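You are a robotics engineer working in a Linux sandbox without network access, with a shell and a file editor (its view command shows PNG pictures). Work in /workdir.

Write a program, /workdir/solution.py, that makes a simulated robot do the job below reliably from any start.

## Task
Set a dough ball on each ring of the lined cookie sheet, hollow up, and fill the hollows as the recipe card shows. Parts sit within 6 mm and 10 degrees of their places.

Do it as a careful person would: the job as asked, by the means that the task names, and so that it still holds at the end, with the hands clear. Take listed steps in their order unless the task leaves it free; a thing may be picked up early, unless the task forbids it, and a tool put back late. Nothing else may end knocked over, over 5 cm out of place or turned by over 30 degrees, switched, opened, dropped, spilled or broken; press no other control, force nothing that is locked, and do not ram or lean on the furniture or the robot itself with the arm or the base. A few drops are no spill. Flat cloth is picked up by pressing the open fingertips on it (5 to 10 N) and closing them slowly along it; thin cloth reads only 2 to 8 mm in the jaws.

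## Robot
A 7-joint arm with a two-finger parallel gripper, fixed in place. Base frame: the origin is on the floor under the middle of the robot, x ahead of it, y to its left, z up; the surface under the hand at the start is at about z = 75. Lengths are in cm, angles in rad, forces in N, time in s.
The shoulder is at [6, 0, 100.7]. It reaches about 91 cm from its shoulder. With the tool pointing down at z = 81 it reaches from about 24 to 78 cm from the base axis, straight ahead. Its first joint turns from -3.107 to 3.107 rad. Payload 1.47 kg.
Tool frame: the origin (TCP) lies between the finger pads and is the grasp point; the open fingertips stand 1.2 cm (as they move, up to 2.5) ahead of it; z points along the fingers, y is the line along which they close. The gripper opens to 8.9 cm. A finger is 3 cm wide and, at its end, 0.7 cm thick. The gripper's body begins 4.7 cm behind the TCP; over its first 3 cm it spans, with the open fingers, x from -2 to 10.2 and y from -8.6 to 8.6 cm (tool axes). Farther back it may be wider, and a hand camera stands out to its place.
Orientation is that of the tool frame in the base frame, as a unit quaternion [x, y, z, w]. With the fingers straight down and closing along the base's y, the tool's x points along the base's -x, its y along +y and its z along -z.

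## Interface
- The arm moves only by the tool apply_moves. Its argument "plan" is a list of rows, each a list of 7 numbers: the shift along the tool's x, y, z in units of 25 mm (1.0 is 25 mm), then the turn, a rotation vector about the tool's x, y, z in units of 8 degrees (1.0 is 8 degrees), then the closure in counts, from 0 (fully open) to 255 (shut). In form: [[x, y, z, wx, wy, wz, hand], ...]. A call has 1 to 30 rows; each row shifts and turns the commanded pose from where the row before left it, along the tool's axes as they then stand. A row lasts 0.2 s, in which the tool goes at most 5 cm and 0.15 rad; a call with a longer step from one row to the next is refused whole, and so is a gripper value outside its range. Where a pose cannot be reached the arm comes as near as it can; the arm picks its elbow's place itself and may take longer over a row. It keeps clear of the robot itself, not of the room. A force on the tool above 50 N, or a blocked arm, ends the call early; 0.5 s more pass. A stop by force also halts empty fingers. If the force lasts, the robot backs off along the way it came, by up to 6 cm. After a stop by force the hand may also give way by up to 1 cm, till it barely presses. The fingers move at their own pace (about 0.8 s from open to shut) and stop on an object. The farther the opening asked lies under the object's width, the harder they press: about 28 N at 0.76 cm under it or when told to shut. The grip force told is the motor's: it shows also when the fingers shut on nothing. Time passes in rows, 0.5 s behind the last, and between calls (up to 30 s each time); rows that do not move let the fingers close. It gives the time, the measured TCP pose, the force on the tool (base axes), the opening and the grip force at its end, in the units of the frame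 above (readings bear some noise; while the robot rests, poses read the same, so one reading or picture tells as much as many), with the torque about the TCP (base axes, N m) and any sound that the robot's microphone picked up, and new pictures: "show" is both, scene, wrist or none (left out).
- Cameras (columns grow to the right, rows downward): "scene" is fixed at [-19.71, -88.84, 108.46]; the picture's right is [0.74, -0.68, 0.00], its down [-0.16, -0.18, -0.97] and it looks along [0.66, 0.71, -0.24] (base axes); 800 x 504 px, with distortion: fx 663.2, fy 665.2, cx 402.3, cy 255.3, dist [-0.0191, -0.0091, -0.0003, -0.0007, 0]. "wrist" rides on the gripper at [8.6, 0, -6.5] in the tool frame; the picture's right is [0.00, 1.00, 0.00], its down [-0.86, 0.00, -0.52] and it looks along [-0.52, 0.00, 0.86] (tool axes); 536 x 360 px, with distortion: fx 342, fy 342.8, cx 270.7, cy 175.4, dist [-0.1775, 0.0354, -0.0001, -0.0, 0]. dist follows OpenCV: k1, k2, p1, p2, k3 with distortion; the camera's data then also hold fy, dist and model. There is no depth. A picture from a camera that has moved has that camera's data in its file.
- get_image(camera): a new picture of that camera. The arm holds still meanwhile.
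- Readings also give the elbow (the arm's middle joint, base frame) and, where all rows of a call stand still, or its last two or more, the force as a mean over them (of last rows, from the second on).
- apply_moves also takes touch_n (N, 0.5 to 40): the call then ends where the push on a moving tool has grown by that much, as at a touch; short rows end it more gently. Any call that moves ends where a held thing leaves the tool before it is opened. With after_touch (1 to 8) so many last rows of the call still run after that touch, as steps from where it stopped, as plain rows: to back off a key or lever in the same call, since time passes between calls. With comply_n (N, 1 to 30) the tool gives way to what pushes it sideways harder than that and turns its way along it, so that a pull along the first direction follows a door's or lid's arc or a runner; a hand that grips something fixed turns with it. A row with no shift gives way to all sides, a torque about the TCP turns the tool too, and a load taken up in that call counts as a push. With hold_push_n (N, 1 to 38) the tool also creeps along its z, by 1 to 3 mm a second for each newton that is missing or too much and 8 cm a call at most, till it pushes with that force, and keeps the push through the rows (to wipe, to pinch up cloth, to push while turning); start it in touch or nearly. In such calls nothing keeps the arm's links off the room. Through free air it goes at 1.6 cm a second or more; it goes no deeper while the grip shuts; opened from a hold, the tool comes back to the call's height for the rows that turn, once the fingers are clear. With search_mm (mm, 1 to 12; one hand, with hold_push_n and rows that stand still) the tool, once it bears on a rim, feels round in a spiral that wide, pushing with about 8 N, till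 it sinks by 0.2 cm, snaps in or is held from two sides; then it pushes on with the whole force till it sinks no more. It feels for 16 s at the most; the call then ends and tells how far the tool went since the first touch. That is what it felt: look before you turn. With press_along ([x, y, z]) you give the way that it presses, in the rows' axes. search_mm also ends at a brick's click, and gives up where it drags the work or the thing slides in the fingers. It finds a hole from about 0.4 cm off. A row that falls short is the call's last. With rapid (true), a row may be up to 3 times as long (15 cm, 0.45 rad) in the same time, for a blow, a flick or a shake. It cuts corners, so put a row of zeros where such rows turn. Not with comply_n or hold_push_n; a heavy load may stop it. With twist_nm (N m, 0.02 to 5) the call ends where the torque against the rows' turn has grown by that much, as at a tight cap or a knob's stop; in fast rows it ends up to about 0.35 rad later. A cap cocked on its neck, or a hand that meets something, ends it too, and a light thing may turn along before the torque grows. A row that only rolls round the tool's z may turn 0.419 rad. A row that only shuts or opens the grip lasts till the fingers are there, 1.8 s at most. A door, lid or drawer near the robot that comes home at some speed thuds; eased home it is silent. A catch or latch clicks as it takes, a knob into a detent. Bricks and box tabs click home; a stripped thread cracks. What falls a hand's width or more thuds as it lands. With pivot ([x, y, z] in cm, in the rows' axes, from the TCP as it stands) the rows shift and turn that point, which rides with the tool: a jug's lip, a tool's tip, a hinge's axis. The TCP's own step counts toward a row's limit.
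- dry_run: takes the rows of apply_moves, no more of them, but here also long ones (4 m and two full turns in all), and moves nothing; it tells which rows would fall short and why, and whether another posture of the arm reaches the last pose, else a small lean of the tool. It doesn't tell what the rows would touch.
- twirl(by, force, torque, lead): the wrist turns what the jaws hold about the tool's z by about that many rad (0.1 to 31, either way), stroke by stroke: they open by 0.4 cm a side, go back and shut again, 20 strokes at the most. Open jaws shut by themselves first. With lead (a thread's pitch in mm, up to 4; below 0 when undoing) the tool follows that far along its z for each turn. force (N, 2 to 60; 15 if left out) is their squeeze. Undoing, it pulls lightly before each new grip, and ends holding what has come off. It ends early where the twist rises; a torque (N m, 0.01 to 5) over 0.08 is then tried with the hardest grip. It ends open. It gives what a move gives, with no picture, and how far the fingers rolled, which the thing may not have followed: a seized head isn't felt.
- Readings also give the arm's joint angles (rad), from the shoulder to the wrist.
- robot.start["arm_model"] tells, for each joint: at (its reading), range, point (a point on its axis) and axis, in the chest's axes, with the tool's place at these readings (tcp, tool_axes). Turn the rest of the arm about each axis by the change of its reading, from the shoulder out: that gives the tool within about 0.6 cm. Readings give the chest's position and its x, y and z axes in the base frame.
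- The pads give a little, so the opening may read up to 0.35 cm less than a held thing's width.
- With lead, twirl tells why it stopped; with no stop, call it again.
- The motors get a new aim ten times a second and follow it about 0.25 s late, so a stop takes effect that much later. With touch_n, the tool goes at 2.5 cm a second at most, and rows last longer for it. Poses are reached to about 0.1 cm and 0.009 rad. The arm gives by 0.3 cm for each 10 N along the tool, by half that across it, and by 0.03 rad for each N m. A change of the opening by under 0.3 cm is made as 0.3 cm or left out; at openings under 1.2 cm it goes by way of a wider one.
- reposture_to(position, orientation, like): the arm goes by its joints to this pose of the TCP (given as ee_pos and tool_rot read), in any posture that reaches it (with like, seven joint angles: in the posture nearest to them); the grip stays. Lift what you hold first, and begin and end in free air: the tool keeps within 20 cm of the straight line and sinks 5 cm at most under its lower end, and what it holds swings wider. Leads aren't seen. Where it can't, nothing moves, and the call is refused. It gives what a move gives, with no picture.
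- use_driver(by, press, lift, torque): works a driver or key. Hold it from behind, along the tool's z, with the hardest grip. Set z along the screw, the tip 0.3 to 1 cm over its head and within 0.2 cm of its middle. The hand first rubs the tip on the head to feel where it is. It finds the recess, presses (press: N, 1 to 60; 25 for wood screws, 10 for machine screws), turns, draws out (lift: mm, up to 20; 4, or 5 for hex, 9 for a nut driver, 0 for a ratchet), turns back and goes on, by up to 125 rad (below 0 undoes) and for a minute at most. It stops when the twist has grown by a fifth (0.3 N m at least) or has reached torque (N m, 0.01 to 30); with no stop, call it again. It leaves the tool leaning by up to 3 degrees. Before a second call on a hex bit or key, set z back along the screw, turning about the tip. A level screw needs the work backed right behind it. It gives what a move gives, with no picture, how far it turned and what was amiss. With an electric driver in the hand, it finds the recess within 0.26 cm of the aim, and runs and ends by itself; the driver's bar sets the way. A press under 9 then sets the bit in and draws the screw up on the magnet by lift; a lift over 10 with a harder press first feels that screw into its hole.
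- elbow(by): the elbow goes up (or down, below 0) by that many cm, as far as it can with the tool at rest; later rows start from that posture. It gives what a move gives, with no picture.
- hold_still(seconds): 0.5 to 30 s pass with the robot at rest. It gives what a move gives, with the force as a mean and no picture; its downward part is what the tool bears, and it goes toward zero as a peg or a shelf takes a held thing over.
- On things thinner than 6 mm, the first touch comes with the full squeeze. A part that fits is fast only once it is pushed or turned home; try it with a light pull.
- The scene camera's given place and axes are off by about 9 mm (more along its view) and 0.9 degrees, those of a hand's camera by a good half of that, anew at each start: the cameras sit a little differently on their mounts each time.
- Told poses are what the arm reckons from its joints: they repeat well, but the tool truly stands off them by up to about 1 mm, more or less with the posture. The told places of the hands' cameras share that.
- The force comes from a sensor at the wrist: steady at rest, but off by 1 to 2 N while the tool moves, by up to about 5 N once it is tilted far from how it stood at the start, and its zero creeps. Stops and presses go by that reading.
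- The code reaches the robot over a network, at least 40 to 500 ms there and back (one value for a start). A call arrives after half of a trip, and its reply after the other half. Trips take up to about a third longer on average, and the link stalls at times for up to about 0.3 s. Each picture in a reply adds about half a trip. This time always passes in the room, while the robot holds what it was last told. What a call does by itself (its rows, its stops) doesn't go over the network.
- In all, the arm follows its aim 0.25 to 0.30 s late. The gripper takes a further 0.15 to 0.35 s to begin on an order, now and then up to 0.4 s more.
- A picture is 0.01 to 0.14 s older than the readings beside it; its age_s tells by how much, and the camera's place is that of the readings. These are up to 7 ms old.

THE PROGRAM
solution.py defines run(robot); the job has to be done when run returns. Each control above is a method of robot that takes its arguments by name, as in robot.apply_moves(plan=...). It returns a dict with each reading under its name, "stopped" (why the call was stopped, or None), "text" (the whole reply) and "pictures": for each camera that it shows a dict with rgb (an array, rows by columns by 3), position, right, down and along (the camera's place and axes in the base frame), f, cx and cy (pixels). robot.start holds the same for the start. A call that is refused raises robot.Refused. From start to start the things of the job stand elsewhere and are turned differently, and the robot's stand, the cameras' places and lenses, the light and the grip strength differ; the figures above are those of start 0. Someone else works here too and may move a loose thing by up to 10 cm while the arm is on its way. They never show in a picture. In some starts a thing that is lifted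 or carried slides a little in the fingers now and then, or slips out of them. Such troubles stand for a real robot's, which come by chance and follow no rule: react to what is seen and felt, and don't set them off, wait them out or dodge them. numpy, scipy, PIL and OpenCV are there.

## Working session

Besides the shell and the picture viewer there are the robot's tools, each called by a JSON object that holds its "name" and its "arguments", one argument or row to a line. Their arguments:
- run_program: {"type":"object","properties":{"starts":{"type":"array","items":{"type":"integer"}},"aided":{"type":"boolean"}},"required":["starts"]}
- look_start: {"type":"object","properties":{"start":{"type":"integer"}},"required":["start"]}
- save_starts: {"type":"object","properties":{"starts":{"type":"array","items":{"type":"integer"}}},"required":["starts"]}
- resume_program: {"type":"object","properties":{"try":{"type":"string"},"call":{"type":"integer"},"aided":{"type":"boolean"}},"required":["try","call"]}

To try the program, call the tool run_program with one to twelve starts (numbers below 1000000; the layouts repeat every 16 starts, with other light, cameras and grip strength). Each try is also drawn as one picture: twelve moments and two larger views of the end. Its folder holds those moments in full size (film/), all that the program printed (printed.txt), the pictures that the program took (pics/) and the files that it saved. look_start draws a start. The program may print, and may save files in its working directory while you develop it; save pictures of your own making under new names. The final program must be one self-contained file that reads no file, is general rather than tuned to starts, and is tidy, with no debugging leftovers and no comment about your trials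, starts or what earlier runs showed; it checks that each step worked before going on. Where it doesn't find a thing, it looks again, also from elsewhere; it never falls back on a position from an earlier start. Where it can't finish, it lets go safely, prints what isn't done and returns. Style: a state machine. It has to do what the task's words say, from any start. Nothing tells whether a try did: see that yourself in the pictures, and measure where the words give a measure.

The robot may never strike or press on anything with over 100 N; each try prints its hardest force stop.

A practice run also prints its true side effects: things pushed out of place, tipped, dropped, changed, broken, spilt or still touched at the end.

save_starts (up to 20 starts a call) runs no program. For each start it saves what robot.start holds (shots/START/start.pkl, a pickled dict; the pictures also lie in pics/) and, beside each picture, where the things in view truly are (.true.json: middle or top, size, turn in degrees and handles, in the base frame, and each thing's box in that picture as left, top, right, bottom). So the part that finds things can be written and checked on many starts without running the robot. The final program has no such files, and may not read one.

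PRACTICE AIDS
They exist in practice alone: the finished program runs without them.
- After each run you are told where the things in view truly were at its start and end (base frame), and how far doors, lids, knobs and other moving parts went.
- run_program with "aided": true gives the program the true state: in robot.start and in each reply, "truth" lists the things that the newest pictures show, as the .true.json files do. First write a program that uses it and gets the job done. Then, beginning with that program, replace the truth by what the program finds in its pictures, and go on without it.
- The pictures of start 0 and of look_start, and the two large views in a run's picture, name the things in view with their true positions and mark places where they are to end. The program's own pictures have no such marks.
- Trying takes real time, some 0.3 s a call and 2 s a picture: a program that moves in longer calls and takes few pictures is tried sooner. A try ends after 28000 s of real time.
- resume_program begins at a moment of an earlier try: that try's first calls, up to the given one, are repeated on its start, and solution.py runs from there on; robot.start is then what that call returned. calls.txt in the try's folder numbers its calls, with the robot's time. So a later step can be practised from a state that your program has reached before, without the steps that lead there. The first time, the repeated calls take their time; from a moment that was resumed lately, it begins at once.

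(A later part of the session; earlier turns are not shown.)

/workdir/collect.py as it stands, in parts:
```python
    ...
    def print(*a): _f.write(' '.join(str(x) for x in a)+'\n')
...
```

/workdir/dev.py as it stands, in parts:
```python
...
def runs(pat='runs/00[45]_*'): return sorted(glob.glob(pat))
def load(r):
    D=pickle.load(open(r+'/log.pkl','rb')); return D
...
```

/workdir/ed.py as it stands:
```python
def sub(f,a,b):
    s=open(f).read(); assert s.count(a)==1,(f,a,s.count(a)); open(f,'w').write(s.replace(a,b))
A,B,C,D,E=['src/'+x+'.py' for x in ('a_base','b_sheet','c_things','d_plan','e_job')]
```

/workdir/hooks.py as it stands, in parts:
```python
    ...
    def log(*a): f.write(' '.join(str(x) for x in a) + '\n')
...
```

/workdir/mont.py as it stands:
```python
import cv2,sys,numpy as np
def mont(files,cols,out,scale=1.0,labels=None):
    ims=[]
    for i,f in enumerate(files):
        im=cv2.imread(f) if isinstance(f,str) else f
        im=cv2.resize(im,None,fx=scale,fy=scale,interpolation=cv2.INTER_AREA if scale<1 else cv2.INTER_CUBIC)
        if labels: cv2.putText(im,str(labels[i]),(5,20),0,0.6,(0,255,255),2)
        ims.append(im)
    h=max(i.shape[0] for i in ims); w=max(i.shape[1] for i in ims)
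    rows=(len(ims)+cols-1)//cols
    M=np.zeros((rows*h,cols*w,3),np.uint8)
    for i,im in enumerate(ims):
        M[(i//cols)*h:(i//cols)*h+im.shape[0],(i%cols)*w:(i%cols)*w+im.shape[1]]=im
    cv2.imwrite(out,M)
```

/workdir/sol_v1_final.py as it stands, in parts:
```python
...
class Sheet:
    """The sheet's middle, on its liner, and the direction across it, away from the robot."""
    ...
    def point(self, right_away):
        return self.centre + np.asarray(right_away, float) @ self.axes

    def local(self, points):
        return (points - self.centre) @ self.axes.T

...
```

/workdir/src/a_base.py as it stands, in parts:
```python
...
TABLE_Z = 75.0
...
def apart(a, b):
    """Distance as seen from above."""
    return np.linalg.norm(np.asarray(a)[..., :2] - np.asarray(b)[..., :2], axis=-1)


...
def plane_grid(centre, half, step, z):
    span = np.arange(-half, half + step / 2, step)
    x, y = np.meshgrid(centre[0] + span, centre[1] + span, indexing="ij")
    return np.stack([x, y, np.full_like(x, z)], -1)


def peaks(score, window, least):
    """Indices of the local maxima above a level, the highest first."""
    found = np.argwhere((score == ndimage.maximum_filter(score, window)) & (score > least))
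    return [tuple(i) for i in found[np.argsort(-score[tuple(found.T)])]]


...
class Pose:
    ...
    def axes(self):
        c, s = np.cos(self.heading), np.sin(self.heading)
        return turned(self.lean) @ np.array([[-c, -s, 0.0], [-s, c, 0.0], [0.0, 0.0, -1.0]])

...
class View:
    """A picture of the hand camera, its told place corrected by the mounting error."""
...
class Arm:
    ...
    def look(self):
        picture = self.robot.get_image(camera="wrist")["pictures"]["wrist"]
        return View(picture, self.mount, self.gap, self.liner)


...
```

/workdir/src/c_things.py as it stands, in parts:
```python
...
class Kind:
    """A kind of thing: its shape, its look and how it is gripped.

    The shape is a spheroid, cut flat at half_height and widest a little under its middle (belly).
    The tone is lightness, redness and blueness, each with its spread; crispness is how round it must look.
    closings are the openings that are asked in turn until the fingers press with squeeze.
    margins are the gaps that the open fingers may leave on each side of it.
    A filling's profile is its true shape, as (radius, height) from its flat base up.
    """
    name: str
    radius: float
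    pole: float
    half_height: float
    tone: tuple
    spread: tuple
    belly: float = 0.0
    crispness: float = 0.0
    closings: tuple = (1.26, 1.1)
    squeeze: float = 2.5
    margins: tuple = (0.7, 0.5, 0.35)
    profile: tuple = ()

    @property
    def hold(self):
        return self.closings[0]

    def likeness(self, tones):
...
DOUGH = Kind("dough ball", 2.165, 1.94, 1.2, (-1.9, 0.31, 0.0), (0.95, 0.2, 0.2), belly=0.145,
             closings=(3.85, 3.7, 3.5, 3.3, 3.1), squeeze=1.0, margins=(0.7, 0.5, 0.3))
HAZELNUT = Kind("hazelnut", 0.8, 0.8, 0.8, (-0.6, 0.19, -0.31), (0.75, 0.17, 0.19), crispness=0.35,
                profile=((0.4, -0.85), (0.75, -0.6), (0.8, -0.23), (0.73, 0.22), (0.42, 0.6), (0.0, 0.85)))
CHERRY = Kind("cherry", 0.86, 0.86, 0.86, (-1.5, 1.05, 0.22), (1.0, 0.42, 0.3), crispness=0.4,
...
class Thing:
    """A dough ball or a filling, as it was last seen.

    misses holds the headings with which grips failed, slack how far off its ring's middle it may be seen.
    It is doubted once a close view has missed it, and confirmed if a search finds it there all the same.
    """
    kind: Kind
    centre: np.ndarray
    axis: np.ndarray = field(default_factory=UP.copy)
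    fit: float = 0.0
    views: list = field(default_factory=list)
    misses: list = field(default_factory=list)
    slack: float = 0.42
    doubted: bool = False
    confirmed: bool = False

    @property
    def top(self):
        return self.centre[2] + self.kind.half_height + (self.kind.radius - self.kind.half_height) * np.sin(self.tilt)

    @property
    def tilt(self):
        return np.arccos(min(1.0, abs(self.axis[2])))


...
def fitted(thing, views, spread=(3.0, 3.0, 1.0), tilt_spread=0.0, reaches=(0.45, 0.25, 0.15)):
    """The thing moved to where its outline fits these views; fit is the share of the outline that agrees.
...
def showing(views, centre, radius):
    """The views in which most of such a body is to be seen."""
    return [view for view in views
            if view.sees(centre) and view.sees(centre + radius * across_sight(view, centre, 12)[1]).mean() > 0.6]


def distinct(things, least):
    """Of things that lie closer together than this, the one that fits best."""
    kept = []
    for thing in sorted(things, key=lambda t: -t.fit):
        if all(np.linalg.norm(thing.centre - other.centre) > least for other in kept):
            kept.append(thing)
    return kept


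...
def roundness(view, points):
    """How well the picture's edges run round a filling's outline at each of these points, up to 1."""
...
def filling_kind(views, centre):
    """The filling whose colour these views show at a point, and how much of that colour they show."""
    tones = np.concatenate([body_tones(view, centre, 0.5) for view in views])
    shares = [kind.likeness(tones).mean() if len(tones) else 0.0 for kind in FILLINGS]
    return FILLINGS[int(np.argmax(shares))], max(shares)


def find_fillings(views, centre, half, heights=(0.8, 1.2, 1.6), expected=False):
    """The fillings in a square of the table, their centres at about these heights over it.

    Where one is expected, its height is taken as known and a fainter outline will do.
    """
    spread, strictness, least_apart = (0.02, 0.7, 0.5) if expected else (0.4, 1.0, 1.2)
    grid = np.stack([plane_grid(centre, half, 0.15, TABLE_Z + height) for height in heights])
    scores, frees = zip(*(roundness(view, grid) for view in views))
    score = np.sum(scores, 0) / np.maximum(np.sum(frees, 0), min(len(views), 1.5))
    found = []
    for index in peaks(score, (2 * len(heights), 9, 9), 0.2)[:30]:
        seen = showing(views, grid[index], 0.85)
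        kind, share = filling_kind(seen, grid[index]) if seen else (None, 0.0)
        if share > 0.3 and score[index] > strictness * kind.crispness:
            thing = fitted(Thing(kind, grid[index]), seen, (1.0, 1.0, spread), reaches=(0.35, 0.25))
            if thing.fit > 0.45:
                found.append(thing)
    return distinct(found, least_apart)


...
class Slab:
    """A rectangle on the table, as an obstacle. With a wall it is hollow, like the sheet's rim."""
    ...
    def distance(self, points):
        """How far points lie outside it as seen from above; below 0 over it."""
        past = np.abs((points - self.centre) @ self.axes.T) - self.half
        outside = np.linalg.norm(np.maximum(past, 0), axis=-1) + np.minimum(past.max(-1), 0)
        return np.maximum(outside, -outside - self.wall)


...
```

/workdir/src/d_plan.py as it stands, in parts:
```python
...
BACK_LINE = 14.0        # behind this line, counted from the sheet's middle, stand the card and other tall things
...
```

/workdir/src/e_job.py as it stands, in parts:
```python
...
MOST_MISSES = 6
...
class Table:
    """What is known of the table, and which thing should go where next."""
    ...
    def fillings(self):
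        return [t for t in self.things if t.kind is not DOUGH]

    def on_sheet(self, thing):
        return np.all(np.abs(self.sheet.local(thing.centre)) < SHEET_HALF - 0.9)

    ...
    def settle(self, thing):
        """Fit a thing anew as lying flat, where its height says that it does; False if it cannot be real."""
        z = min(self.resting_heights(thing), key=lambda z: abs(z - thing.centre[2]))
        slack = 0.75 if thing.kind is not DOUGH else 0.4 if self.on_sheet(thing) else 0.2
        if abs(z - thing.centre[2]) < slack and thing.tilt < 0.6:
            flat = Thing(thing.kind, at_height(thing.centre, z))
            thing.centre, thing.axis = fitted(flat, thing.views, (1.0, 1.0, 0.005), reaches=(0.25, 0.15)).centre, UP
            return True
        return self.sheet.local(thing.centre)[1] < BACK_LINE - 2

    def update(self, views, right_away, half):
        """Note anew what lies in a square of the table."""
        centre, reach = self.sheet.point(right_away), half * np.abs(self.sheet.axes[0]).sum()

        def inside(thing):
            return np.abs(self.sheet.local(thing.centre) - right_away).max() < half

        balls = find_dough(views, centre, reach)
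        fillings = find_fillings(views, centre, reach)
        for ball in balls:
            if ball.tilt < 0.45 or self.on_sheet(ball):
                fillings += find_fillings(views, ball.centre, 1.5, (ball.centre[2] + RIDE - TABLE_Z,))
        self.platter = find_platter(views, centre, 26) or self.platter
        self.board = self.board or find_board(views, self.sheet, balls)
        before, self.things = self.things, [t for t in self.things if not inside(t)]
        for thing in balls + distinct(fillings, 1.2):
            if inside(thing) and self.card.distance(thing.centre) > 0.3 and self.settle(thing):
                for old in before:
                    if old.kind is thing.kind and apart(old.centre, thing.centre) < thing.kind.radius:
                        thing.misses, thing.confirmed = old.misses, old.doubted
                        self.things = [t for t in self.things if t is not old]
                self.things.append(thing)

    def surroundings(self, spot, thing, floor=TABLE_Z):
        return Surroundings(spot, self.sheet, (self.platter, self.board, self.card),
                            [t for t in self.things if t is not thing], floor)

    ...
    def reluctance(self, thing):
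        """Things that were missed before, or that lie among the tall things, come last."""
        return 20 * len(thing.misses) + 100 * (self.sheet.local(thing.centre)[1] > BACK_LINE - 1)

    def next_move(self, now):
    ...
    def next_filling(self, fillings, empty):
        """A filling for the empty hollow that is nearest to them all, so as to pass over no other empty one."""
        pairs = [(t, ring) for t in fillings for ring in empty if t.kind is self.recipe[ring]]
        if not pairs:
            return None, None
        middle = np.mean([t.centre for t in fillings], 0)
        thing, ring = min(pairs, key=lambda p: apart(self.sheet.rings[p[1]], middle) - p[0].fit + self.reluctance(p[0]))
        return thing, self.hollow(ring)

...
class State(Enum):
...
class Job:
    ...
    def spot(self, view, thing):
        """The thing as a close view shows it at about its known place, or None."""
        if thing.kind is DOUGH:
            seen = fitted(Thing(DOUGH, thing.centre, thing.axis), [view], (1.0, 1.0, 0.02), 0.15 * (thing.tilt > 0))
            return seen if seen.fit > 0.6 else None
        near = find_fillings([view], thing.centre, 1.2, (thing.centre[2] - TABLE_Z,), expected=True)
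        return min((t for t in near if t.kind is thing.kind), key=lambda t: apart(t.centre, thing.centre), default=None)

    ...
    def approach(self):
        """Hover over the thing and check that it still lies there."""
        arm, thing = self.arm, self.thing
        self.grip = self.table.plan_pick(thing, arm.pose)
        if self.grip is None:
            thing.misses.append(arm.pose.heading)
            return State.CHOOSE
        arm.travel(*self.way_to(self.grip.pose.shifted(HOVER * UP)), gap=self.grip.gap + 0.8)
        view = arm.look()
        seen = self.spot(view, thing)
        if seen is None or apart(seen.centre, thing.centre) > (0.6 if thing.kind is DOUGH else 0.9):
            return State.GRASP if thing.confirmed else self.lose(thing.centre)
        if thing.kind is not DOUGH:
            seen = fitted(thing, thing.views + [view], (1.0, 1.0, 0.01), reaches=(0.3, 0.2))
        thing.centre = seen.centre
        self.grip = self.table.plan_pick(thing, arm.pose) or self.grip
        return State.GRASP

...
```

```bash
cd /workdir && cat > t.py <<'E'
exec(open('dev.py').read())
def job(r):
    L=load(r)['log']
    if not L or 'info' not in L[-1] or not L[-1]['info'].get('sheet'): return []
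    S=Sheet(*L[-1]['info']['sheet'])
    sv=[d for d in L if d['tag']=='survey'][:15]
    if len(sv)<15: return []
    out=[]
    picks=[(d['info']['thing'][0],d['info']['thing'][1]) for d in L if d['tag']=='approach']
    pickle.dump(dict(sheet=L[-1]['info']['sheet'],pics=[(d['pic'],d['gap']) for d in sv],mount=L[-1]['mount'],liner=L[-1]['liner'],picks=picks),open('sv/%s.pkl'%r[5:],'wb'))
    for k,right in ((0,-34),(5,0),(10,32)):
        views=[View(d['pic'],L[-1]['mount'],d['gap'],L[-1]['liner']) for d in sv[k:k+5]]
        centre=S.point((right,-3)); half=18*np.abs(S.axes[0]).sum()
        grid = np.stack([plane_grid(centre, half, 0.15, TABLE_Z + h) for h in (.8,1.2,1.6)])
        scores, frees = zip(*(roundness(view, grid) for view in views))
        score = np.sum(scores, 0) / np.maximum(np.sum(frees, 0), 1.5)
        pk=peaks(score,(6,9,9),.17)
        for rank,index in enumerate(pk[:60]):
            seen=showing(views,grid[index],.85)
            if not seen or np.abs(S.local(grid[index])-(right,-3)).max()>18: continue
            kind,share=filling_kind(seen,grid[index])
            if share<.3: continue
            th=fitted(Thing(kind, grid[index]), seen, (1.0, 1.0, .4), reaches=(0.35, 0.25))
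            real=any(n==kind.name and apart(c,th.centre)<.7 for n,c in picks)
            out.append((r,k,kind.name,*S.local(th.centre),th.centre[2],float(score[index]),share,th.fit,len(seen),rank,real))
    return out
os.makedirs('sv',exist_ok=True)
R=[r for r in runs('runs/02[1258]_*') if os.path.exists(r+'/log.pkl')]
O=[]
for r in R:
    t=time.time(); O+=job(r); print(r,time.time()-t,flush=True)
pickle.dump(O,open('cand.pkl','wb')); print(len(R),len(O))
E
OMP_NUM_THREADS=1 timeout 560 python t.py | tail -3
```

```text
runs/028_start6 6.894663333892822
runs/028_start8 5.153772354125977
25 1674
```

```bash
cd /workdir && cat > t2.py <<'E'
import pickle,numpy as np
O=pickle.load(open('cand.pkl','rb'))
for kind in ('hazelnut','cherry','white drop'):
    T=[o for o in O if o[2]==kind and o[-1]]
    print(kind,len(T),'lowest real',[(o[0][5:],round(o[3],1),round(o[4],1),round(o[6],2),round(o[8],2),o[10]) for o in sorted(T,key=lambda o:o[6])[:10]])
    F=[o for o in O if o[2]==kind and not o[-1] and o[4]<12 and o[8]>.45]
    print(' false',len(F))
    for o in sorted(F,key=lambda o:-o[6])[:28 if kind=='hazelnut' else 10]: print('   ',o[0][5:],'u %.1f n %.1f z %.2f score %.2f share %.2f fit %.2f seen %d rank %d'%o[3:11])
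E
python t2.py
```

```text
hazelnut 86 lowest real [('028_start33', np.float64(31.2), np.float64(4.9), 0.36, np.float64(0.81), 12), ('028_start33', np.float64(21.9), np.float64(4.8), 0.37, np.float64(0.75), 10), ('022_start35', np.float64(19.0), np.float64(3.1), 0.39, np.float64(0.58), 13), ('022_start43', np.float64(18.5), np.float64(-12.4), 0.41, np.float64(0.65), 12), ('028_start6', np.float64(26.4), np.float64(3.4), 0.42, np.float64(0.76), 10), ('021_start9', np.float64(41.3), np.float64(-10.9), 0.42, np.float64(0.68), 11), ('021_start6', np.float64(26.4), np.float64(3.4), 0.42, np.float64(0.75), 10), ('021_start5', np.float64(18.8), np.float64(-13.1), 0.46, np.float64(0.76), 10), ('022_start32', np.float64(27.4), np.float64(9.2), 0.47, np.float64(0.72), 10), ('022_start43', np.float64(28.4), np.float64(4.7), 0.47, np.float64(0.74), 10)]
 false 492
    021_start12 u -19.9 n -8.8 z 75.94 score 0.36 share 0.95 fit 0.61 seen 4 rank 0
    021_start8 u -45.8 n -14.4 z 75.77 score 0.35 share 0.97 fit 0.64 seen 3 rank 2
    028_start4 u 16.9 n -10.3 z 76.02 score 0.35 share 0.99 fit 0.48 seen 3 rank 13
    028_start8 u -45.9 n -14.4 z 75.58 score 0.34 share 0.97 fit 0.68 seen 3 rank 3
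    022_start32 u 27.7 n 8.4 z 75.64 score 0.34 share 0.95 fit 0.69 seen 4 rank 12
    022_start46 u -20.2 n -11.6 z 75.80 score 0.33 share 0.92 fit 0.47 seen 5 rank 0
    022_start43 u -23.1 n -1.0 z 75.90 score 0.33 share 0.88 fit 0.66 seen 4 rank 2
    028_start33 u 19.2 n -12.1 z 75.63 score 0.33 share 0.99 fit 0.78 seen 3 rank 18
    028_start15 u -26.0 n -10.6 z 75.86 score 0.33 share 0.96 fit 0.56 seen 5 rank 1
    021_start8 u 24.1 n 9.9 z 75.86 score 0.33 share 0.30 fit 0.68 seen 4 rank 15
    021_start2 u -20.3 n -12.2 z 75.58 score 0.32 share 0.84 fit 0.53 seen 5 rank 1
    028_start15 u -20.5 n 1.4 z 75.84 score 0.32 share 0.88 fit 0.69 seen 4 rank 2
    022_start45 u -18.9 n 6.2 z 75.60 score 0.32 share 0.92 fit 0.65 seen 3 rank 1
    022_start45 u -25.1 n 1.9 z 75.98 score 0.32 share 0.95 fit 0.57 seen 5 rank 2
    022_start47 u -26.0 n -10.5 z 76.00 score 0.32 share 0.95 fit 0.55 seen 5 rank 1
    028_start6 u 26.7 n 2.4 z 75.69 score 0.32 share 0.79 fit 0.64 seen 5 rank 18
    022_start35 u -26.0 n -12.1 z 75.82 score 0.32 share 0.96 fit 0.60 seen 5 rank 5
    028_start13 u -19.5 n 1.4 z 76.31 score 0.32 share 0.88 fit 0.52 seen 5 rank 3
    028_start13 u -19.1 n -7.0 z 75.79 score 0.31 share 0.89 fit 0.64 seen 4 rank 4
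    021_start9 u -42.7 n -14.0 z 75.76 score 0.31 share 0.92 fit 0.62 seen 4 rank 3
    021_start6 u 26.7 n 2.5 z 75.66 score 0.31 share 0.78 fit 0.64 seen 5 rank 20
    028_start13 u -19.0 n -0.3 z 75.79 score 0.30 share 0.86 fit 0.71 seen 4 rank 6
    022_start32 u -20.9 n 7.9 z 75.85 score 0.30 share 0.93 fit 0.50 seen 4 rank 3
    021_start9 u -21.5 n 0.1 z 75.80 score 0.30 share 0.82 fit 0.65 seen 4 rank 4
    021_start2 u -20.5 n -0.4 z 76.14 score 0.30 share 0.75 fit 0.65 seen 4 rank 6
    028_start15 u -20.3 n -8.0 z 75.79 score 0.30 share 0.85 fit 0.50 seen 5 rank 5
    022_start47 u -20.5 n 1.5 z 75.79 score 0.30 share 0.85 fit 0.68 seen 4 rank 2
    022_start36 u 17.3 n -10.5 z 76.06 score 0.30 share 0.98 fit 0.47 seen 3 rank 18
cherry 44 lowest real [('022_start36', np.float64(16.3), np.float64(-12.4), 0.73, np.float64(0.89), 5), ('028_start33', np.float64(41.3), np.float64(-12.4), 0.81, np.float64(0.86), 6), ('022_start46', np.float64(31.1), np.float64(5.0), 0.83, np.float64(0.83), 7), ('022_start36', np.float64(16.3), np.float64(-12.4), 0.83, np.float64(0.87), 6), ('022_start35', np.float64(20.4), np.float64(-10.2), 0.84, np.float64(0.85), 4), ('028_start4', np.float64(16.3), np.float64(-12.4), 0.85, np.float64(0.83), 5), ('022_start45', np.float64(39.6), np.float64(0.4), 0.85, np.float64(0.84), 5), ('022_start32', np.float64(24.7), np.float64(-8.8), 0.85, np.float64(0.9), 6), ('021_start2', np.float64(41.3), np.float64(2.2), 0.86, np.float64(0.82), 4), ('028_start13', np.float64(39.6), np.float64(0.4), 0.86, np.float64(0.88), 6)]
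 false 0
white drop 86 lowest real [('028_start8', np.float64(35.8), np.float64(1.9), 0.74, np.float64(0.8), 5), ('022_start36', np.float64(21.4), np.float64(2.9), 0.75, np.float64(0.87), 7), ('021_start8', np.float64(35.8), np.float64(1.9), 0.75, np.float64(0.8), 5), ('022_start47', np.float64(20.2), np.float64(7.8), 0.75, np.float64(0.87), 9), ('022_start42', np.float64(20.4), np.float64(1.3), 0.76, np.float64(0.81), 5), ('028_start4', np.float64(21.4), np.float64(2.8), 0.77, np.float64(0.89), 7), ('022_start39', np.float64(34.5), np.float64(13.1), 0.78, np.float64(0.89), 7), ('022_start45', np.float64(24.1), np.float64(8.2), 0.79, np.float64(0.86), 7), ('021_start5', np.float64(35.1), np.float64(7.9), 0.8, np.float64(0.9), 6), ('022_start42', np.float64(19.7), np.float64(-6.8), 0.8, np.float64(0.93), 4)]
 false 339
    028_start13 u 23.1 n 11.9 z 75.84 score 0.54 share 0.99 fit 0.47 seen 4 rank 9
    021_start9 u 23.2 n 12.0 z 75.86 score 0.52 share 0.99 fit 0.49 seen 4 rank 8
    022_start46 u 23.2 n 11.8 z 76.01 score 0.52 share 0.99 fit 0.48 seen 4 rank 9
    022_start43 u 23.1 n 11.9 z 76.05 score 0.51 share 0.99 fit 0.46 seen 4 rank 8
    028_start4 u 22.9 n 9.9 z 75.93 score 0.51 share 0.99 fit 0.49 seen 4 rank 10
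    021_start2 u 23.1 n 11.9 z 76.12 score 0.49 share 1.00 fit 0.46 seen 4 rank 11
    022_start36 u 22.9 n 10.1 z 75.80 score 0.48 share 0.99 fit 0.52 seen 4 rank 11
    021_start5 u 23.2 n 11.8 z 75.94 score 0.46 share 0.99 fit 0.46 seen 4 rank 11
    021_start6 u 14.0 n 8.9 z 75.59 score 0.42 share 0.99 fit 0.64 seen 2 rank 11
    028_start4 u 25.0 n 10.5 z 76.00 score 0.41 share 0.99 fit 0.55 seen 4 rank 12
```

```bash
cd /workdir && cat > t.py <<'E'
exec(open('dev.py').read())
R=[r for r in runs('runs/02[1258]_*') if os.path.exists(r+'/log.pkl')]
for r in R:
    L=load(r)['log']
    if not L[-1]['info'].get('sheet'): continue
    S=Sheet(*L[-1]['info']['sheet']); out=[]
    for d in L:
        if d['tag']=='approach' and d['info']['thing'][0]=='hazelnut' and d['info']['thing'][1][2]<76.1:
            v=View(d['pic'],L[-1]['mount'],d['gap'],L[-1]['liner']); c=d['info']['thing'][1]
            grid=np.stack([plane_grid(c,9,.15,75.8)])
            sc,fr=roundness(v,grid); near=apart(grid,c)<.6
            ph=[]
            for i in peaks(sc,(2,9,9),.15):
                if apart(grid[i],c)>1.6 and filling_kind([v],grid[i])[0] is HAZELNUT and filling_kind([v],grid[i])[1]>.3 and not any(apart(grid[i],t[1])<1.6 for t in d['info']['things']): ph.append(sc[i])
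            out.append('%.2f/%.2f'%(sc[near].max(),max(ph,default=0)))
    print(r[5:],out,flush=True)
E
OMP_NUM_THREADS=1 timeout 560 python t.py
```

```text
021_start12 ['0.51/0.24']
021_start2 ['0.70/0.29', '0.64/0.25']
021_start5 ['0.52/0.21']
021_start6 ['0.50/0.28']
021_start8 ['0.53/0.28', '0.60/0.29']
021_start9 ['0.54/0.32', '0.55/0.21']
022_start32 ['0.40/0.26']
022_start33 []
022_start35 ['0.62/0.28', '0.64/0.21', '0.53/0.29']
022_start36 ['0.58/0.20']
022_start39 ['0.65/0.24']
022_start42 ['0.57/0.22', '0.57/0.21']
022_start43 ['0.54/0.27', '0.61/0.24', '0.45/0.20']
022_start45 ['0.64/0.28', '0.51/0.27']
022_start46 ['0.64/0.26', '0.51/0.27']
022_start47 []Traceback (most recent call last):
  File "/workdir/t.py", line 5, in <module>
    if not L[-1]['info'].get('sheet'): continue
           ~~~~~^^^^^^^^
KeyError: 'info'
```

```bash
cd /workdir && cp -r src src_v2a && cat > t.py <<'E'
from ed import *
sub(C,'''    The tone is lightness, redness and blueness, each with its spread; crispness is how round it must look.
''','''    The tone is lightness, redness and blueness, each with its spread; crispness is how round it must look.
    An outline with only the share leeway of that is faint, but worth a closer look.
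''')
sub(C,'''    crispness: float = 0.0
''','''    crispness: float = 0.0
    leeway: float = 1.0
''')
sub(C,'''(0.75, 0.17, 0.19), crispness=0.35,
''','''(0.75, 0.17, 0.19), crispness=0.35, leeway=0.6,
''')
sub(C,'''    It is doubted once a close view has missed it, and confirmed if a search finds it there all the same.
''','''    It is doubted once a close view has missed it, and confirmed if a search finds it there all the same.
    A faint one may be a mere shadow or grain in the wood.
''')
sub(C,'''    confirmed: bool = False
''','''    confirmed: bool = False
    faint: bool = False
''')
sub(C,'''key=lambda t: -t.fit):''','''key=lambda t: t.faint - t.fit):''')
sub(C,'''    spread, strictness, least_apart = (0.02, 0.7, 0.5) if expected else (0.4, 1.0, 1.2)
''','''    spread, least_apart = (0.02, 0.5) if expected else (0.4, 1.2)
''')
sub(C,'''0.2)[:30]:''','''0.2)[:40]:''')
sub(C,'''score[index] > strictness * kind.crispness:
            thing = fitted(Thing(kind, grid[index]), seen, (1.0, 1.0, spread), reaches=(0.35, 0.25))
''','''score[index] > (0.7 if expected else kind.leeway) * kind.crispness:
            thing = fitted(Thing(kind, grid[index]), seen, (1.0, 1.0, spread), reaches=(0.35, 0.25))
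            thing.faint = score[index] < kind.crispness
''')
sub(E,'''        return [t for t in self.things if t.kind is not DOUGH]
''','''        return [t for t in self.things if t.kind is not DOUGH and not t.faint]
''')
sub(E,'''            return True
        return self.sheet.local(thing.centre)[1] < BACK_LINE - 2
''','''            return True
        return self.sheet.local(thing.centre)[1] < BACK_LINE - 2 and not thing.faint

    def plausible(self, thing):
        """Nothing lies under the card, and a faint outline counts only on the wood about the platter."""
        if thing.faint:
            return (not self.on_sheet(thing) and self.sheet.local(thing.centre)[1] < BACK_LINE
                    and self.platter is not None and 0 < self.platter.distance(thing.centre) < 16)
        return self.card.distance(thing.centre) > 0.3
''')
sub(E,'''if inside(thing) and self.card.distance(thing.centre) > 0.3 and self.settle(thing):''','''if inside(thing) and self.plausible(thing) and self.settle(thing):''')
sub(E,'''[t for t in self.things if t is not thing], floor)''','''[t for t in self.balls + self.fillings if t is not thing], floor)''')
sub(E,'''        """Things that were missed before, or that lie among the tall things, come last."""
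        return 20 * len(thing.misses) + 100 * (self.sheet.local(thing.centre)[1] > BACK_LINE - 1)
''','''        """Things that were missed before, that are faint or that lie among the tall things come last."""
        return 20 * len(thing.misses) + 90 * thing.faint + 100 * (self.sheet.local(thing.centre)[1] > BACK_LINE - 1)
''')
sub(E,'''        pairs = [(t, ring) for t in fillings for ring in empty if t.kind is self.recipe[ring]]
''','''        fillings = fillings + [t for t in self.things if t.faint and len(t.misses) < MOST_MISSES]
        pairs = [(t, ring) for t in fillings for ring in empty if t.kind is self.recipe[ring]]
''')
sub(E,'''        middle = np.mean([t.centre for t in fillings], 0)
''','''        middle = np.mean([t.centre for t, _ in pairs], 0)
''')
sub(E,'''        seen = self.spot(view, thing)
        if seen is None or apart''','''        seen = self.spot(view, thing)
        if thing.faint and (seen is None or seen.faint):
            self.table.things.remove(thing)
            return State.CHOOSE
        thing.faint = False
        if seen is None or apart''')
E
python t.py; grep -n "middle = np.mean" src/e_job.py; cat > t2.py <<'E'
exec(open('dev.py').read())
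for f in sorted(glob.glob('sv/*.pkl')):
    D=pickle.load(open(f,'rb')); S=Sheet(*D['sheet']); T=Table(S); T.card=Slab(S.point((0,20)),S.axes,np.array([13.,6.]),95)
    t=time.time()
    for k,right in ((5,0),(10,32)):
        T.update([View(p,D['mount'],g,D['liner']) for p,g in D['pics'][k:k+5]],(right,-3),18)
    print(f[3:-4],''.join(sorted(t.kind.name[0] for t in T.fillings)),['(%.1f,%.1f) %.2f'%(*S.local(t.centre),t.fit) for t in T.things if t.faint],'%.1f'%(time.time()-t),flush=True)
E
OMP_NUM_THREADS=1 timeout 560 python t2.py
```

```text
176:        middle = np.mean([t.centre for t, _ in pairs], 0)
021_start12 cchhhhwwww ['(24.8,12.7) 0.63', '(21.6,-12.9) 0.51', '(30.1,-12.6) 0.48'] 4.2
021_start2 cchhhhwwww ['(33.5,-12.7) 0.55'] 4.1
021_start5 cchhhhwwww ['(24.1,9.9) 0.68', '(19.3,-4.9) 0.61'] 3.9
021_start6 cchhhhhwwww ['(28.6,2.5) 0.53', '(32.5,2.5) 0.52'] 3.6
021_start8 cchhhhwwww ['(24.1,9.9) 0.68', '(18.7,-9.2) 0.50', '(28.7,3.9) 0.49'] 4.1
021_start9 cchhhhwwww ['(19.5,-2.3) 0.47'] 2.7
022_start32 cchhhhwwww ['(16.4,-12.8) 0.52', '(37.7,-11.9) 0.47'] 2.9
022_start35 cchhhhwwww ['(24.1,10.0) 0.69'] 3.7
022_start36 cchhhhwwww ['(23.8,8.1) 0.72', '(18.5,-10.4) 0.49'] 4.8
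022_start39 cchhhhwwww [] 2.6
022_start42 cchhhhwwww ['(39.7,0.8) 0.61'] 3.4
022_start43 cchhhhwwww [] 3.7
022_start45 cchhhhwwww [] 3.9
022_start46 cchhhhwwww ['(16.0,-15.5) 0.56', '(33.2,4.1) 0.52', '(18.2,-1.6) 0.50', '(18.3,-15.3) 0.47', '(29.7,4.2) 0.47'] 3.4
022_start47 cchhhhwwww ['(41.6,-5.8) 0.55', '(29.4,6.4) 0.50', '(37.5,-11.7) 0.47'] 4.2
028_start13 cchhhhwwww ['(33.6,4.2) 0.53', '(19.2,0.8) 0.53'] 4.9
028_start15 cchhhhwwww [] 3.7
028_start33 cchhhwwww ['(19.2,-12.1) 0.78'] 3.6
028_start4 cchhhhwwww ['(23.8,8.0) 0.64', '(18.2,-10.7) 0.48'] 5.1
028_start6 cchhhhhwwww ['(28.5,2.5) 0.57', '(32.5,2.6) 0.53', '(39.9,-10.3) 0.52', '(22.7,-15.5) 0.47'] 3.6
028_start8 cchhhhwwww ['(28.7,3.9) 0.50'] 3.9
```

```bash
cd /workdir && awk '/#439 t=954/{p=1} p{print} /#609 t=1367/{exit}' runs/028_start6/dbg.txt | cut -c1-230 | grep -v "SEARCH -> CHOOSE"; grep CALIB runs/028_start6/dbg.txt | head -3; grep -h "APPROACH -> GRASP" runs/028_start*/dbg.txt | grep -E " 78\.0| 78\. | 77\.9" | sed 's/.*GRASP//' | cut -c1-200
```

```text
#439 t=954 EXAMINE -> APPROACH (0.8s) ring 0 hazelnut tilt 96 az 6 err [-0.24  0.13  0.1 ] tilt 97 q fit 0.80 best 0.679 t96 up 0.168 alt 0.071
#441 t=960 APPROACH -> GRASP (2.8s) hazelnut [ 50.36 -17.37  77.99] uv [-7.49  6.14] tilt 84 goal [29.1 -7.7] off 39.09 err [-0.24  0.13  0.09] tilt 97 | swing -0.46 lean 0.00 gap 3.0 offs [0.   0.   2.59] cost 3.63
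     #442 apply 5 ee [ 50.3  -17.34  83.77] F [1.1, -0.4, 0.3] gap 2.95 sq 0.1   
     #443 apply 16 ee [ 50.37 -17.37  80.53] F [0.7, -0.4, 0.0] gap 2.95 sq 0.1   
     #444 apply 1 ee [ 50.35 -17.37  80.56] F [0.9, -0.6, 0.8] gap 1.33 sq 0.0   
     #445 apply 1 ee [ 50.34 -17.38  80.55] F [1.1, -0.5, 1.3] gap 1.3 sq 0.2   
     #446 apply 1 ee [ 50.32 -17.37  80.56] F [0.8, -0.5, 0.1] gap 2.09 sq 0.1   
     #447 apply 1 ee [ 50.33 -17.41  80.65] F [0.4, -0.1, 1.5] gap 1.08 sq 3.4  stopped in row 1: the held thing left the tool; the commanded pose is  
     #448 apply 1 ee [ 50.33 -17.44  80.7 ] F [0.7, -0.4, 0.9] gap 1.15 sq 2.4   
     #449 apply 1 ee [ 50.33 -17.43  80.7 ] F [0.8, -0.4, 1.0] gap 1.15 sq 1.6   
#449 t=978 GRASP -> CARRY (0.0s) 
     #450 apply 3 ee [ 50.38 -17.41  82.24] F [0.7, -0.3, -0.1] gap 1.08 sq 0.0   
     #451 apply 1 ee [ 50.38 -17.42  82.21] F [0.7, -0.4, -0.1] gap 1.08 sq 0.1   
     #452 apply 1 ee [ 50.38 -17.42  82.21] F [0.8, -0.4, -0.2] gap 1.08 sq 0.0   
     #453 apply 1 ee [ 50.38 -17.42  82.21] F [0.6, -0.4, -0.1] gap 1.08 sq 0.1   
     #454 apply 1 ee [ 50.38 -17.42  82.21] F [0.8, -0.4, -0.1] gap 1.08 sq 0.1   
     #455 apply 1 ee [ 50.38 -17.42  82.21] F [0.8, -0.4, -0.1] gap 1.08 sq 0.1   
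     #456 apply 1 ee [ 50.38 -17.42  82.21] F [0.8, -0.4, -0.1] gap 1.08 sq 0.1   
     #457 apply 1 ee [ 50.38 -17.42  82.21] F [0.7, -0.4, -0.1] gap 1.08 sq 0.2   
     #458 apply 1 ee [ 50.38 -17.42  82.21] F [0.8, -0.4, -0.1] gap 1.08 sq 0.1   
#458 t=988 CARRY -> SEARCH (0.0s)  | swing -0.38 lean 0.00 gap 3.0 offs [0.   0.   2.59] cost 0.02
#468 t=1009 CHOOSE -> EXAMINE (0.0s) 
#479 t=1042 EXAMINE -> APPROACH (0.9s) ring 0 hazelnut tilt 120 az -7 err [-0.27  0.13  0.1 ] tilt 125 q fit 0.90 best 0.763 t120 up 0.258 alt 0.106
#481 t=1049 APPROACH -> GRASP (2.9s) hazelnut [ 50.52 -17.47  77.99] uv [-7.39  6.29] tilt 60 goal [29.1 -7.7] off 39.05 err [-0.28  0.13  0.09] tilt 125 | swing -0.38 lean 0.00 gap 3.0 offs [0.   0.   2.59] cost 3.63
     #482 apply 5 ee [ 50.54 -17.53  83.77] F [0.8, -0.4, -0.3] gap 2.95 sq 0.0   
     #483 apply 16 ee [ 50.55 -17.5   80.6 ] F [0.9, -0.4, 0.0] gap 2.95 sq 0.1   
     #484 apply 1 ee [ 50.54 -17.51  80.61] F [0.8, -0.6, 0.5] gap 1.33 sq 0.6   
     #485 apply 1 ee [ 50.53 -17.51  80.6 ] F [0.9, -0.4, 0.5] gap 1.33 sq 1.1   
     #486 apply 1 ee [ 50.53 -17.51  80.6 ] F [0.9, -0.5, -0.1] gap 2.09 sq 0.0   
     #487 apply 1 ee [ 50.63 -17.6   80.92] F [1.5, -0.2, 3.6] gap 0.25 sq 3.9   
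     #488 apply 1 ee [ 50.51 -17.59  80.86] F [0.2, -0.6, 1.4] gap 1.12 sq 0.5  stopped in row 1: the held thing left the tool; the commanded pose is  
     #489 apply 1 ee [ 50.53 -17.6   80.87] F [0.2, -0.8, 1.5] gap 1.12 sq 0.7   
     #490 apply 1 ee [ 50.52 -17.59  80.86] F [0.8, -0.2, -0.2] gap 2.99 sq 0.2   
     #491 apply 6 ee [ 50.52 -17.47  86.51] F [0.7, -0.3, -0.4] gap 2.99 sq 0.0   
#491 t=1070 GRASP -> SEARCH (0.0s) 
#501 t=1090 CHOOSE -> EXAMINE (0.0s) 
#512 t=1123 EXAMINE -> APPROACH (0.9s) ring 0 hazelnut tilt 90 az 12 err [-0.23  0.15  0.1 ] tilt 97 q fit 0.80 best 0.683 t90 up 0.183 alt 0.093
#515 t=1135 APPROACH -> GRASP (3.1s) hazelnut [ 50.57 -17.67  77.99] uv [-7.19  6.34] tilt 90 goal [29.1 -7.7] off 38.88 err [-0.23  0.13  0.09] tilt 97 | swing -5.18 lean 0.00 gap 3.0 offs [0.   0.   2.59] cost 3.63
     #516 apply 5 ee [ 50.53 -17.66  83.81] F [0.8, -0.3, -0.2] gap 2.99 sq 0.0   
     #517 apply 17 ee [ 50.52 -17.66  80.56] F [0.8, -0.3, 0.0] gap 2.99 sq 0.0   
     #518 apply 1 ee [ 50.55 -17.71  80.63] F [1.0, -0.6, 0.8] gap 1.3 sq 0.1   
     #519 apply 1 ee [ 50.52 -17.7   80.61] F [0.9, -0.4, 1.0] gap 1.3 sq 0.2   
     #520 apply 1 ee [ 50.51 -17.69  80.59] F [0.7, -0.2, -0.1] gap 2.09 sq 0.0   
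     #521 apply 1 ee [ 50.57 -17.73  80.63] F [0.9, -0.6, 2.4] gap 1.04 sq 1.0   
     #522 apply 1 ee [ 50.55 -17.73  80.62] F [0.9, -0.7, 2.4] gap 1.04 sq 0.7   
     #523 apply 1 ee [ 50.52 -17.72  80.57] F [0.8, -0.3, -0.2] gap 3.02 sq 0.0   
     #524 apply 6 ee [ 50.58 -17.65  86.61] F [0.8, -0.4, -0.3] gap 3.02 sq 0.0   
#524 t=1154 GRASP -> SEARCH (0.0s) 
#535 t=1182 CHOOSE -> EXAMINE (0.0s) 
#546 t=1216 EXAMINE -> APPROACH (0.8s) ring 0 hazelnut tilt 96 az 19 err [-0.27  0.15  0.1 ] tilt 97 q fit 0.82 best 0.677 t96 up 0.173 alt 0.080
#548 t=1220 APPROACH -> GRASP (2.7s) hazelnut [ 50.65 -17.66  77.99] uv [-7.2   6.42] tilt 84 goal [29.1 -7.7] off 38.92 err [-0.25  0.14  0.09] tilt 97 | swing -1.18 lean 0.00 gap 3.0 offs [0.   0.   2.59] cost 3.95
     #549 apply 5 ee [ 50.61 -17.7   83.75] F [0.5, -0.4, 0.0] gap 2.99 sq 0.1   
     #550 apply 16 ee [ 50.61 -17.71  80.56] F [0.6, -0.5, -0.1] gap 2.99 sq 0.0   
     #551 apply 1 ee [ 50.71 -17.67  80.7 ] F [0.6, -0.1, 2.8] gap 1.08 sq 1.0   
     #552 apply 1 ee [ 50.67 -17.69  80.64] F [0.9, -0.7, 2.4] gap 1.08 sq 1.2   
     #553 apply 1 ee [ 50.62 -17.68  80.55] F [0.6, -0.6, -0.1] gap 2.05 sq 0.1   
     #554 apply 1 ee [ 50.64 -17.69  80.64] F [1.1, -0.6, 2.3] gap 1.08 sq 0.1   
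     #555 apply 1 ee [ 50.64 -17.68  80.6 ] F [1.1, -0.6, 2.2] gap 1.08 sq 0.7   
     #556 apply 1 ee [ 50.65 -17.69  80.51] F [0.7, -0.6, 0.0] gap 2.95 sq 0.0   
     #557 apply 7 ee [ 50.55 -17.71  86.61] F [0.7, -0.6, -0.1] gap 2.95 sq 0.1   
#557 t=1240 GRASP -> SEARCH (0.0s) 
#567 t=1261 CHOOSE -> EXAMINE (0.0s) 
#578 t=1294 EXAMINE -> APPROACH (0.8s) ring 0 hazelnut tilt 90 az 6 err [-0.2   0.15  0.1 ] tilt 97 q fit 0.80 best 0.679 t90 up 0.141 alt 0.081
#581 t=1307 APPROACH -> GRASP (2.6s) hazelnut [ 50.58 -17.65  77.99] uv [-7.21  6.35] tilt 90 goal [29.1 -7.7] off 38.90 err [-0.22  0.15  0.09] tilt 97 | swing -5.90 lean 0.00 gap 3.0 offs [0.   0.   2.59] cost 3.77
     #582 apply 5 ee [ 50.58 -17.6   83.75] F [0.7, -0.7, 0.1] gap 2.95 sq 0.1   
     #583 apply 16 ee [ 50.55 -17.63  80.55] F [0.6, -0.4, 0.0] gap 2.95 sq 0.0   
     #584 apply 1 ee [ 50.55 -17.64  80.57] F [0.6, -0.6, 0.2] gap 1.33 sq 0.5   
     #585 apply 1 ee [ 50.55 -17.64  80.57] F [0.7, -0.6, 0.3] gap 1.33 sq 0.7   
     #586 apply 1 ee [ 50.55 -17.64  80.57] F [0.7, -0.6, 0.0] gap 2.09 sq 0.1   
     #587 apply 1 ee [ 50.56 -17.63  80.58] F [0.6, -0.6, 0.5] gap 1.3 sq 15.4   
     #588 apply 1 ee [ 50.55 -17.64  80.59] F [0.6, -0.5, 0.3] gap 1.3 sq 5.1   
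     #589 apply 1 ee [ 50.55 -17.64  80.59] F [0.5, -0.5, 0.4] gap 1.3 sq 5.3   
#589 t=1323 GRASP -> CARRY (0.0s) 
     #590 apply 3 ee [ 50.55 -17.64  82.29] F [0.5, -0.5, -0.3] gap 1.3 sq 5.3   
     #591 apply 22 ee [ 36.39 -53.9   82.37] F [0.7, -0.4, -0.2] gap 1.3 sq 5.2   
#592 t=1330 CARRY -> SET_DOWN (0.1s)  | swing -5.18 lean 0.00 gap 3.0 offs [0.   0.   2.59] cost 0.00
     #593 apply 1 ee [ 36.39 -53.89  82.39] F [0.8, -0.4, -0.2] gap 1.3 sq 5.6   
     #594 apply 8 ee [ 36.46 -53.94  80.19] F [0.6, -0.5, 0.0] gap 1.3 sq 4.9   
     #595 apply 10 ee [ 36.44 -53.92  79.22] F [0.6, -0.4, -0.1] gap 1.3 sq 4.6   
     #596 apply 1 ee [ 36.43 -53.91  79.23] F [0.7, -0.5, 0.0] gap 2.99 sq 0.0   
     #597 apply 4 ee [ 36.46 -53.88  81.77] F [0.7, -0.5, -0.2] gap 2.99 sq 0.1   
#597 t=1340 SET_DOWN -> CHECK (0.0s) 
#599 t=1342 CHECK -> EXAMINE (0.1s) hazelnut [ 36.28 -53.84  76.6 ] uv [28.98 -7.95] tilt 0 goal [29.1 -7.7] off 0.22 err [-0.32  0.26  0.1 ] tilt 97
#609 t=1367 EXAMINE -> GRASP (0.9s) ring 0 hazelnut tilt 102 az 6 err [-0.14  0.2   0.1 ] tilt 97 q fit 0.72 best 0.716 t102 up 0.155 alt 0.106
#6 t=9 FIND_SHEET -> CALIBRATE (0.2s) 
#18 t=33 CALIBRATE -> READ_CARD (0.7s) Sheet(centre=array([ 44.23, -24.86,  75.4 ]), facing=np.float64(-0.0001123343429428594)) [0.0078, -0.1784, -0.6311, 0.0073, 0.0045, -0.0038]
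visits {'FIND_SHEET': 1, 'CALIBRATE': 1, 'READ_CARD': 1, 'SURVEY': 1, 'CHOOSE': 40, 'APPROACH': 28, 'GRASP': 28, 'CARRY': 24, 'SET_DOWN': 23, 'CHECK': 24, 'EXAMINE': 17, 'TILT': 1, 'SEARCH': 5, 'INSPECT': 1, 'RECOVER': 0, 'FINISH': 1}
 (2.6s) hazelnut [50.72 33.84 77.99] uv [-7.53  6.37] tilt 78 goal [30.  -6.1] off 39.54  | swing -0.62 lean 0.00 gap 3.0 offs [0.   0.   2.59] cost 3.63
 (3.2s) white drop [43.66 32.11 78.  ] uv [-11.3    0.16] tilt 84 goal [30.  -6.1] off 41.77  | swing -1.74 lean 0.00 gap 3.1 offs [0.   0.   2.34] cost 3.55
 (2.7s) white drop [55.05 25.6  78.  ] uv [7.47 6.35] tilt 90 goal [31.1 -3.9] off 25.80 err [-0.05  0.1   0.  ] tilt 92 | swing -0.46 lean 0.00 gap 3.1 offs [0.   0.   2.34] cost 3.60
 (2.7s) white drop [53.02 18.51 78.01] uv [11.   -0.12] tilt 0 goal [31.1 -3.9] off 20.50 err [0.02 0.01 0.01] tilt 180 | swing -1.74 lean 0.00 gap 3.1 offs [0.   0.   2.34] cost 3.26
 (3.0s) cherry [49.01 28.13 78.01] uv [0.31 6.04] tilt 0 goal [0.1 6.2] off 0.30  | swing -5.26 lean 0.00 gap 3.1 offs [0.   0.   2.35] cost 3.41
 (3.5s) cherry [53.83 32.75 78.01] uv [0.09 6.46] tilt 0 goal [29.3 -8.1] off 32.65 err [0.03 0.05 0.01] tilt 180 | swing -0.54 lean 0.00 gap 3.1 offs [0.   0.   2.35] cost 3.53
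 (2.7s) white drop [39.34 28.29 78.  ] uv [-7.38 -6.73] tilt 90 goal [29.3 -8.1] off 36.72 err [-0.06 -0.11 -0.  ] tilt 92 | swing -2.06 lean 0.00 gap 3.1 offs [0.   0.   2.59] cost 3.63
 (3.1s) cherry [44.95 23.49 78.  ] uv [-0.   -6.37] tilt 0 goal [29.3 -8.1] off 29.37  | swing -1.74 lean 0.00 gap 3.1 offs [0.  0.  2.6] cost 3.63
 (2.8s) hazelnut [ 50.36 -17.37  77.99] uv [-7.49  6.14] tilt 84 goal [29.1 -7.7] off 39.09 err [-0.24  0.13  0.09] tilt 97 | swing -0.46 lean 0.00 gap 3.0 offs [0.   0.   2.59] cost 3.63
 (2.9s) hazelnut [ 50.52 -17.47  77.99] uv [-7.39  6.29] tilt 60 goal [29.1 -7.7] off 39.05 err [-0.28  0.13  0.09] tilt 125 | swing -0.38 lean 0.00 gap 3.0 offs [0.   0.   2.59] cost 3.63
 (3.1s) hazelnut [ 50.57 -17.67  77.99] uv [-7.19  6.34] tilt 90 goal [29.1 -7.7] off 38.88 err [-0.23  0.13  0.09] tilt 97 | swing -5.18 lean 0.00 gap 3.0 offs [0.   0.   2.59] cost 3.63
 (2.7s) hazelnut [ 50.65 -17.66  77.99] uv [-7.2   6.42] tilt 84 goal [29.1 -7.7] off 38.92 err [-0.25  0.14  0.09] tilt 97 | swing -1.18 lean 0.00 gap 3.0 offs [0.   0.   2.59] cost 3.95
 (2.6s) hazelnut [ 50.58 -17.65  77.99] uv [-7.21  6.35] tilt 90 goal [29.1 -7.7] off 38.90 err [-0.22  0.15  0.09] tilt 97 | swing -5.90 lean 0.00 gap 3.0 offs [0.   0.   2.59] cost 3.77
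 (2.7s) hazelnut [54.53 37.09 78.  ] uv [-7.2   6.32] tilt 84 goal [29.6 -6.4] off 38.88 err [ 0.13 -0.01  0.1 ] tilt 97 | swing -0.62 lean 0.00 gap 3.0 offs [0.   0.   2.59] cost 3.63
 (3.1s) cherry [59.93 32.13 78.01] uv [0.12 6.63] tilt 0 goal [29.6 -6.4] off 32.17 err [0.13 0.03 0.01] tilt 180 | swing -0.46 lean 0.00 gap 3.1 offs [0.   0.   2.35] cost 3.44
 (3.3s) hazelnut [52.26 30.08 77.99] uv [-3.86 -0.25] tilt 78 goal [29.6 -6.4] off 33.97 err [-0.04  0.08  0.09] tilt 97 | swing -2.06 lean 0.00 gap 3.0 offs [0.   0.   2.59] cost 3.63
 (2.7s) white drop [62.87 19.72 78.  ] uv [10.97 -0.08] tilt 90 goal [29.6 -6.4] off 19.62 err [ 0.07 -0.08 -0.  ] tilt 92 | swing -1.74 lean 0.00 gap 3.1 offs [0.   0.   2.59] cost 3.63
```

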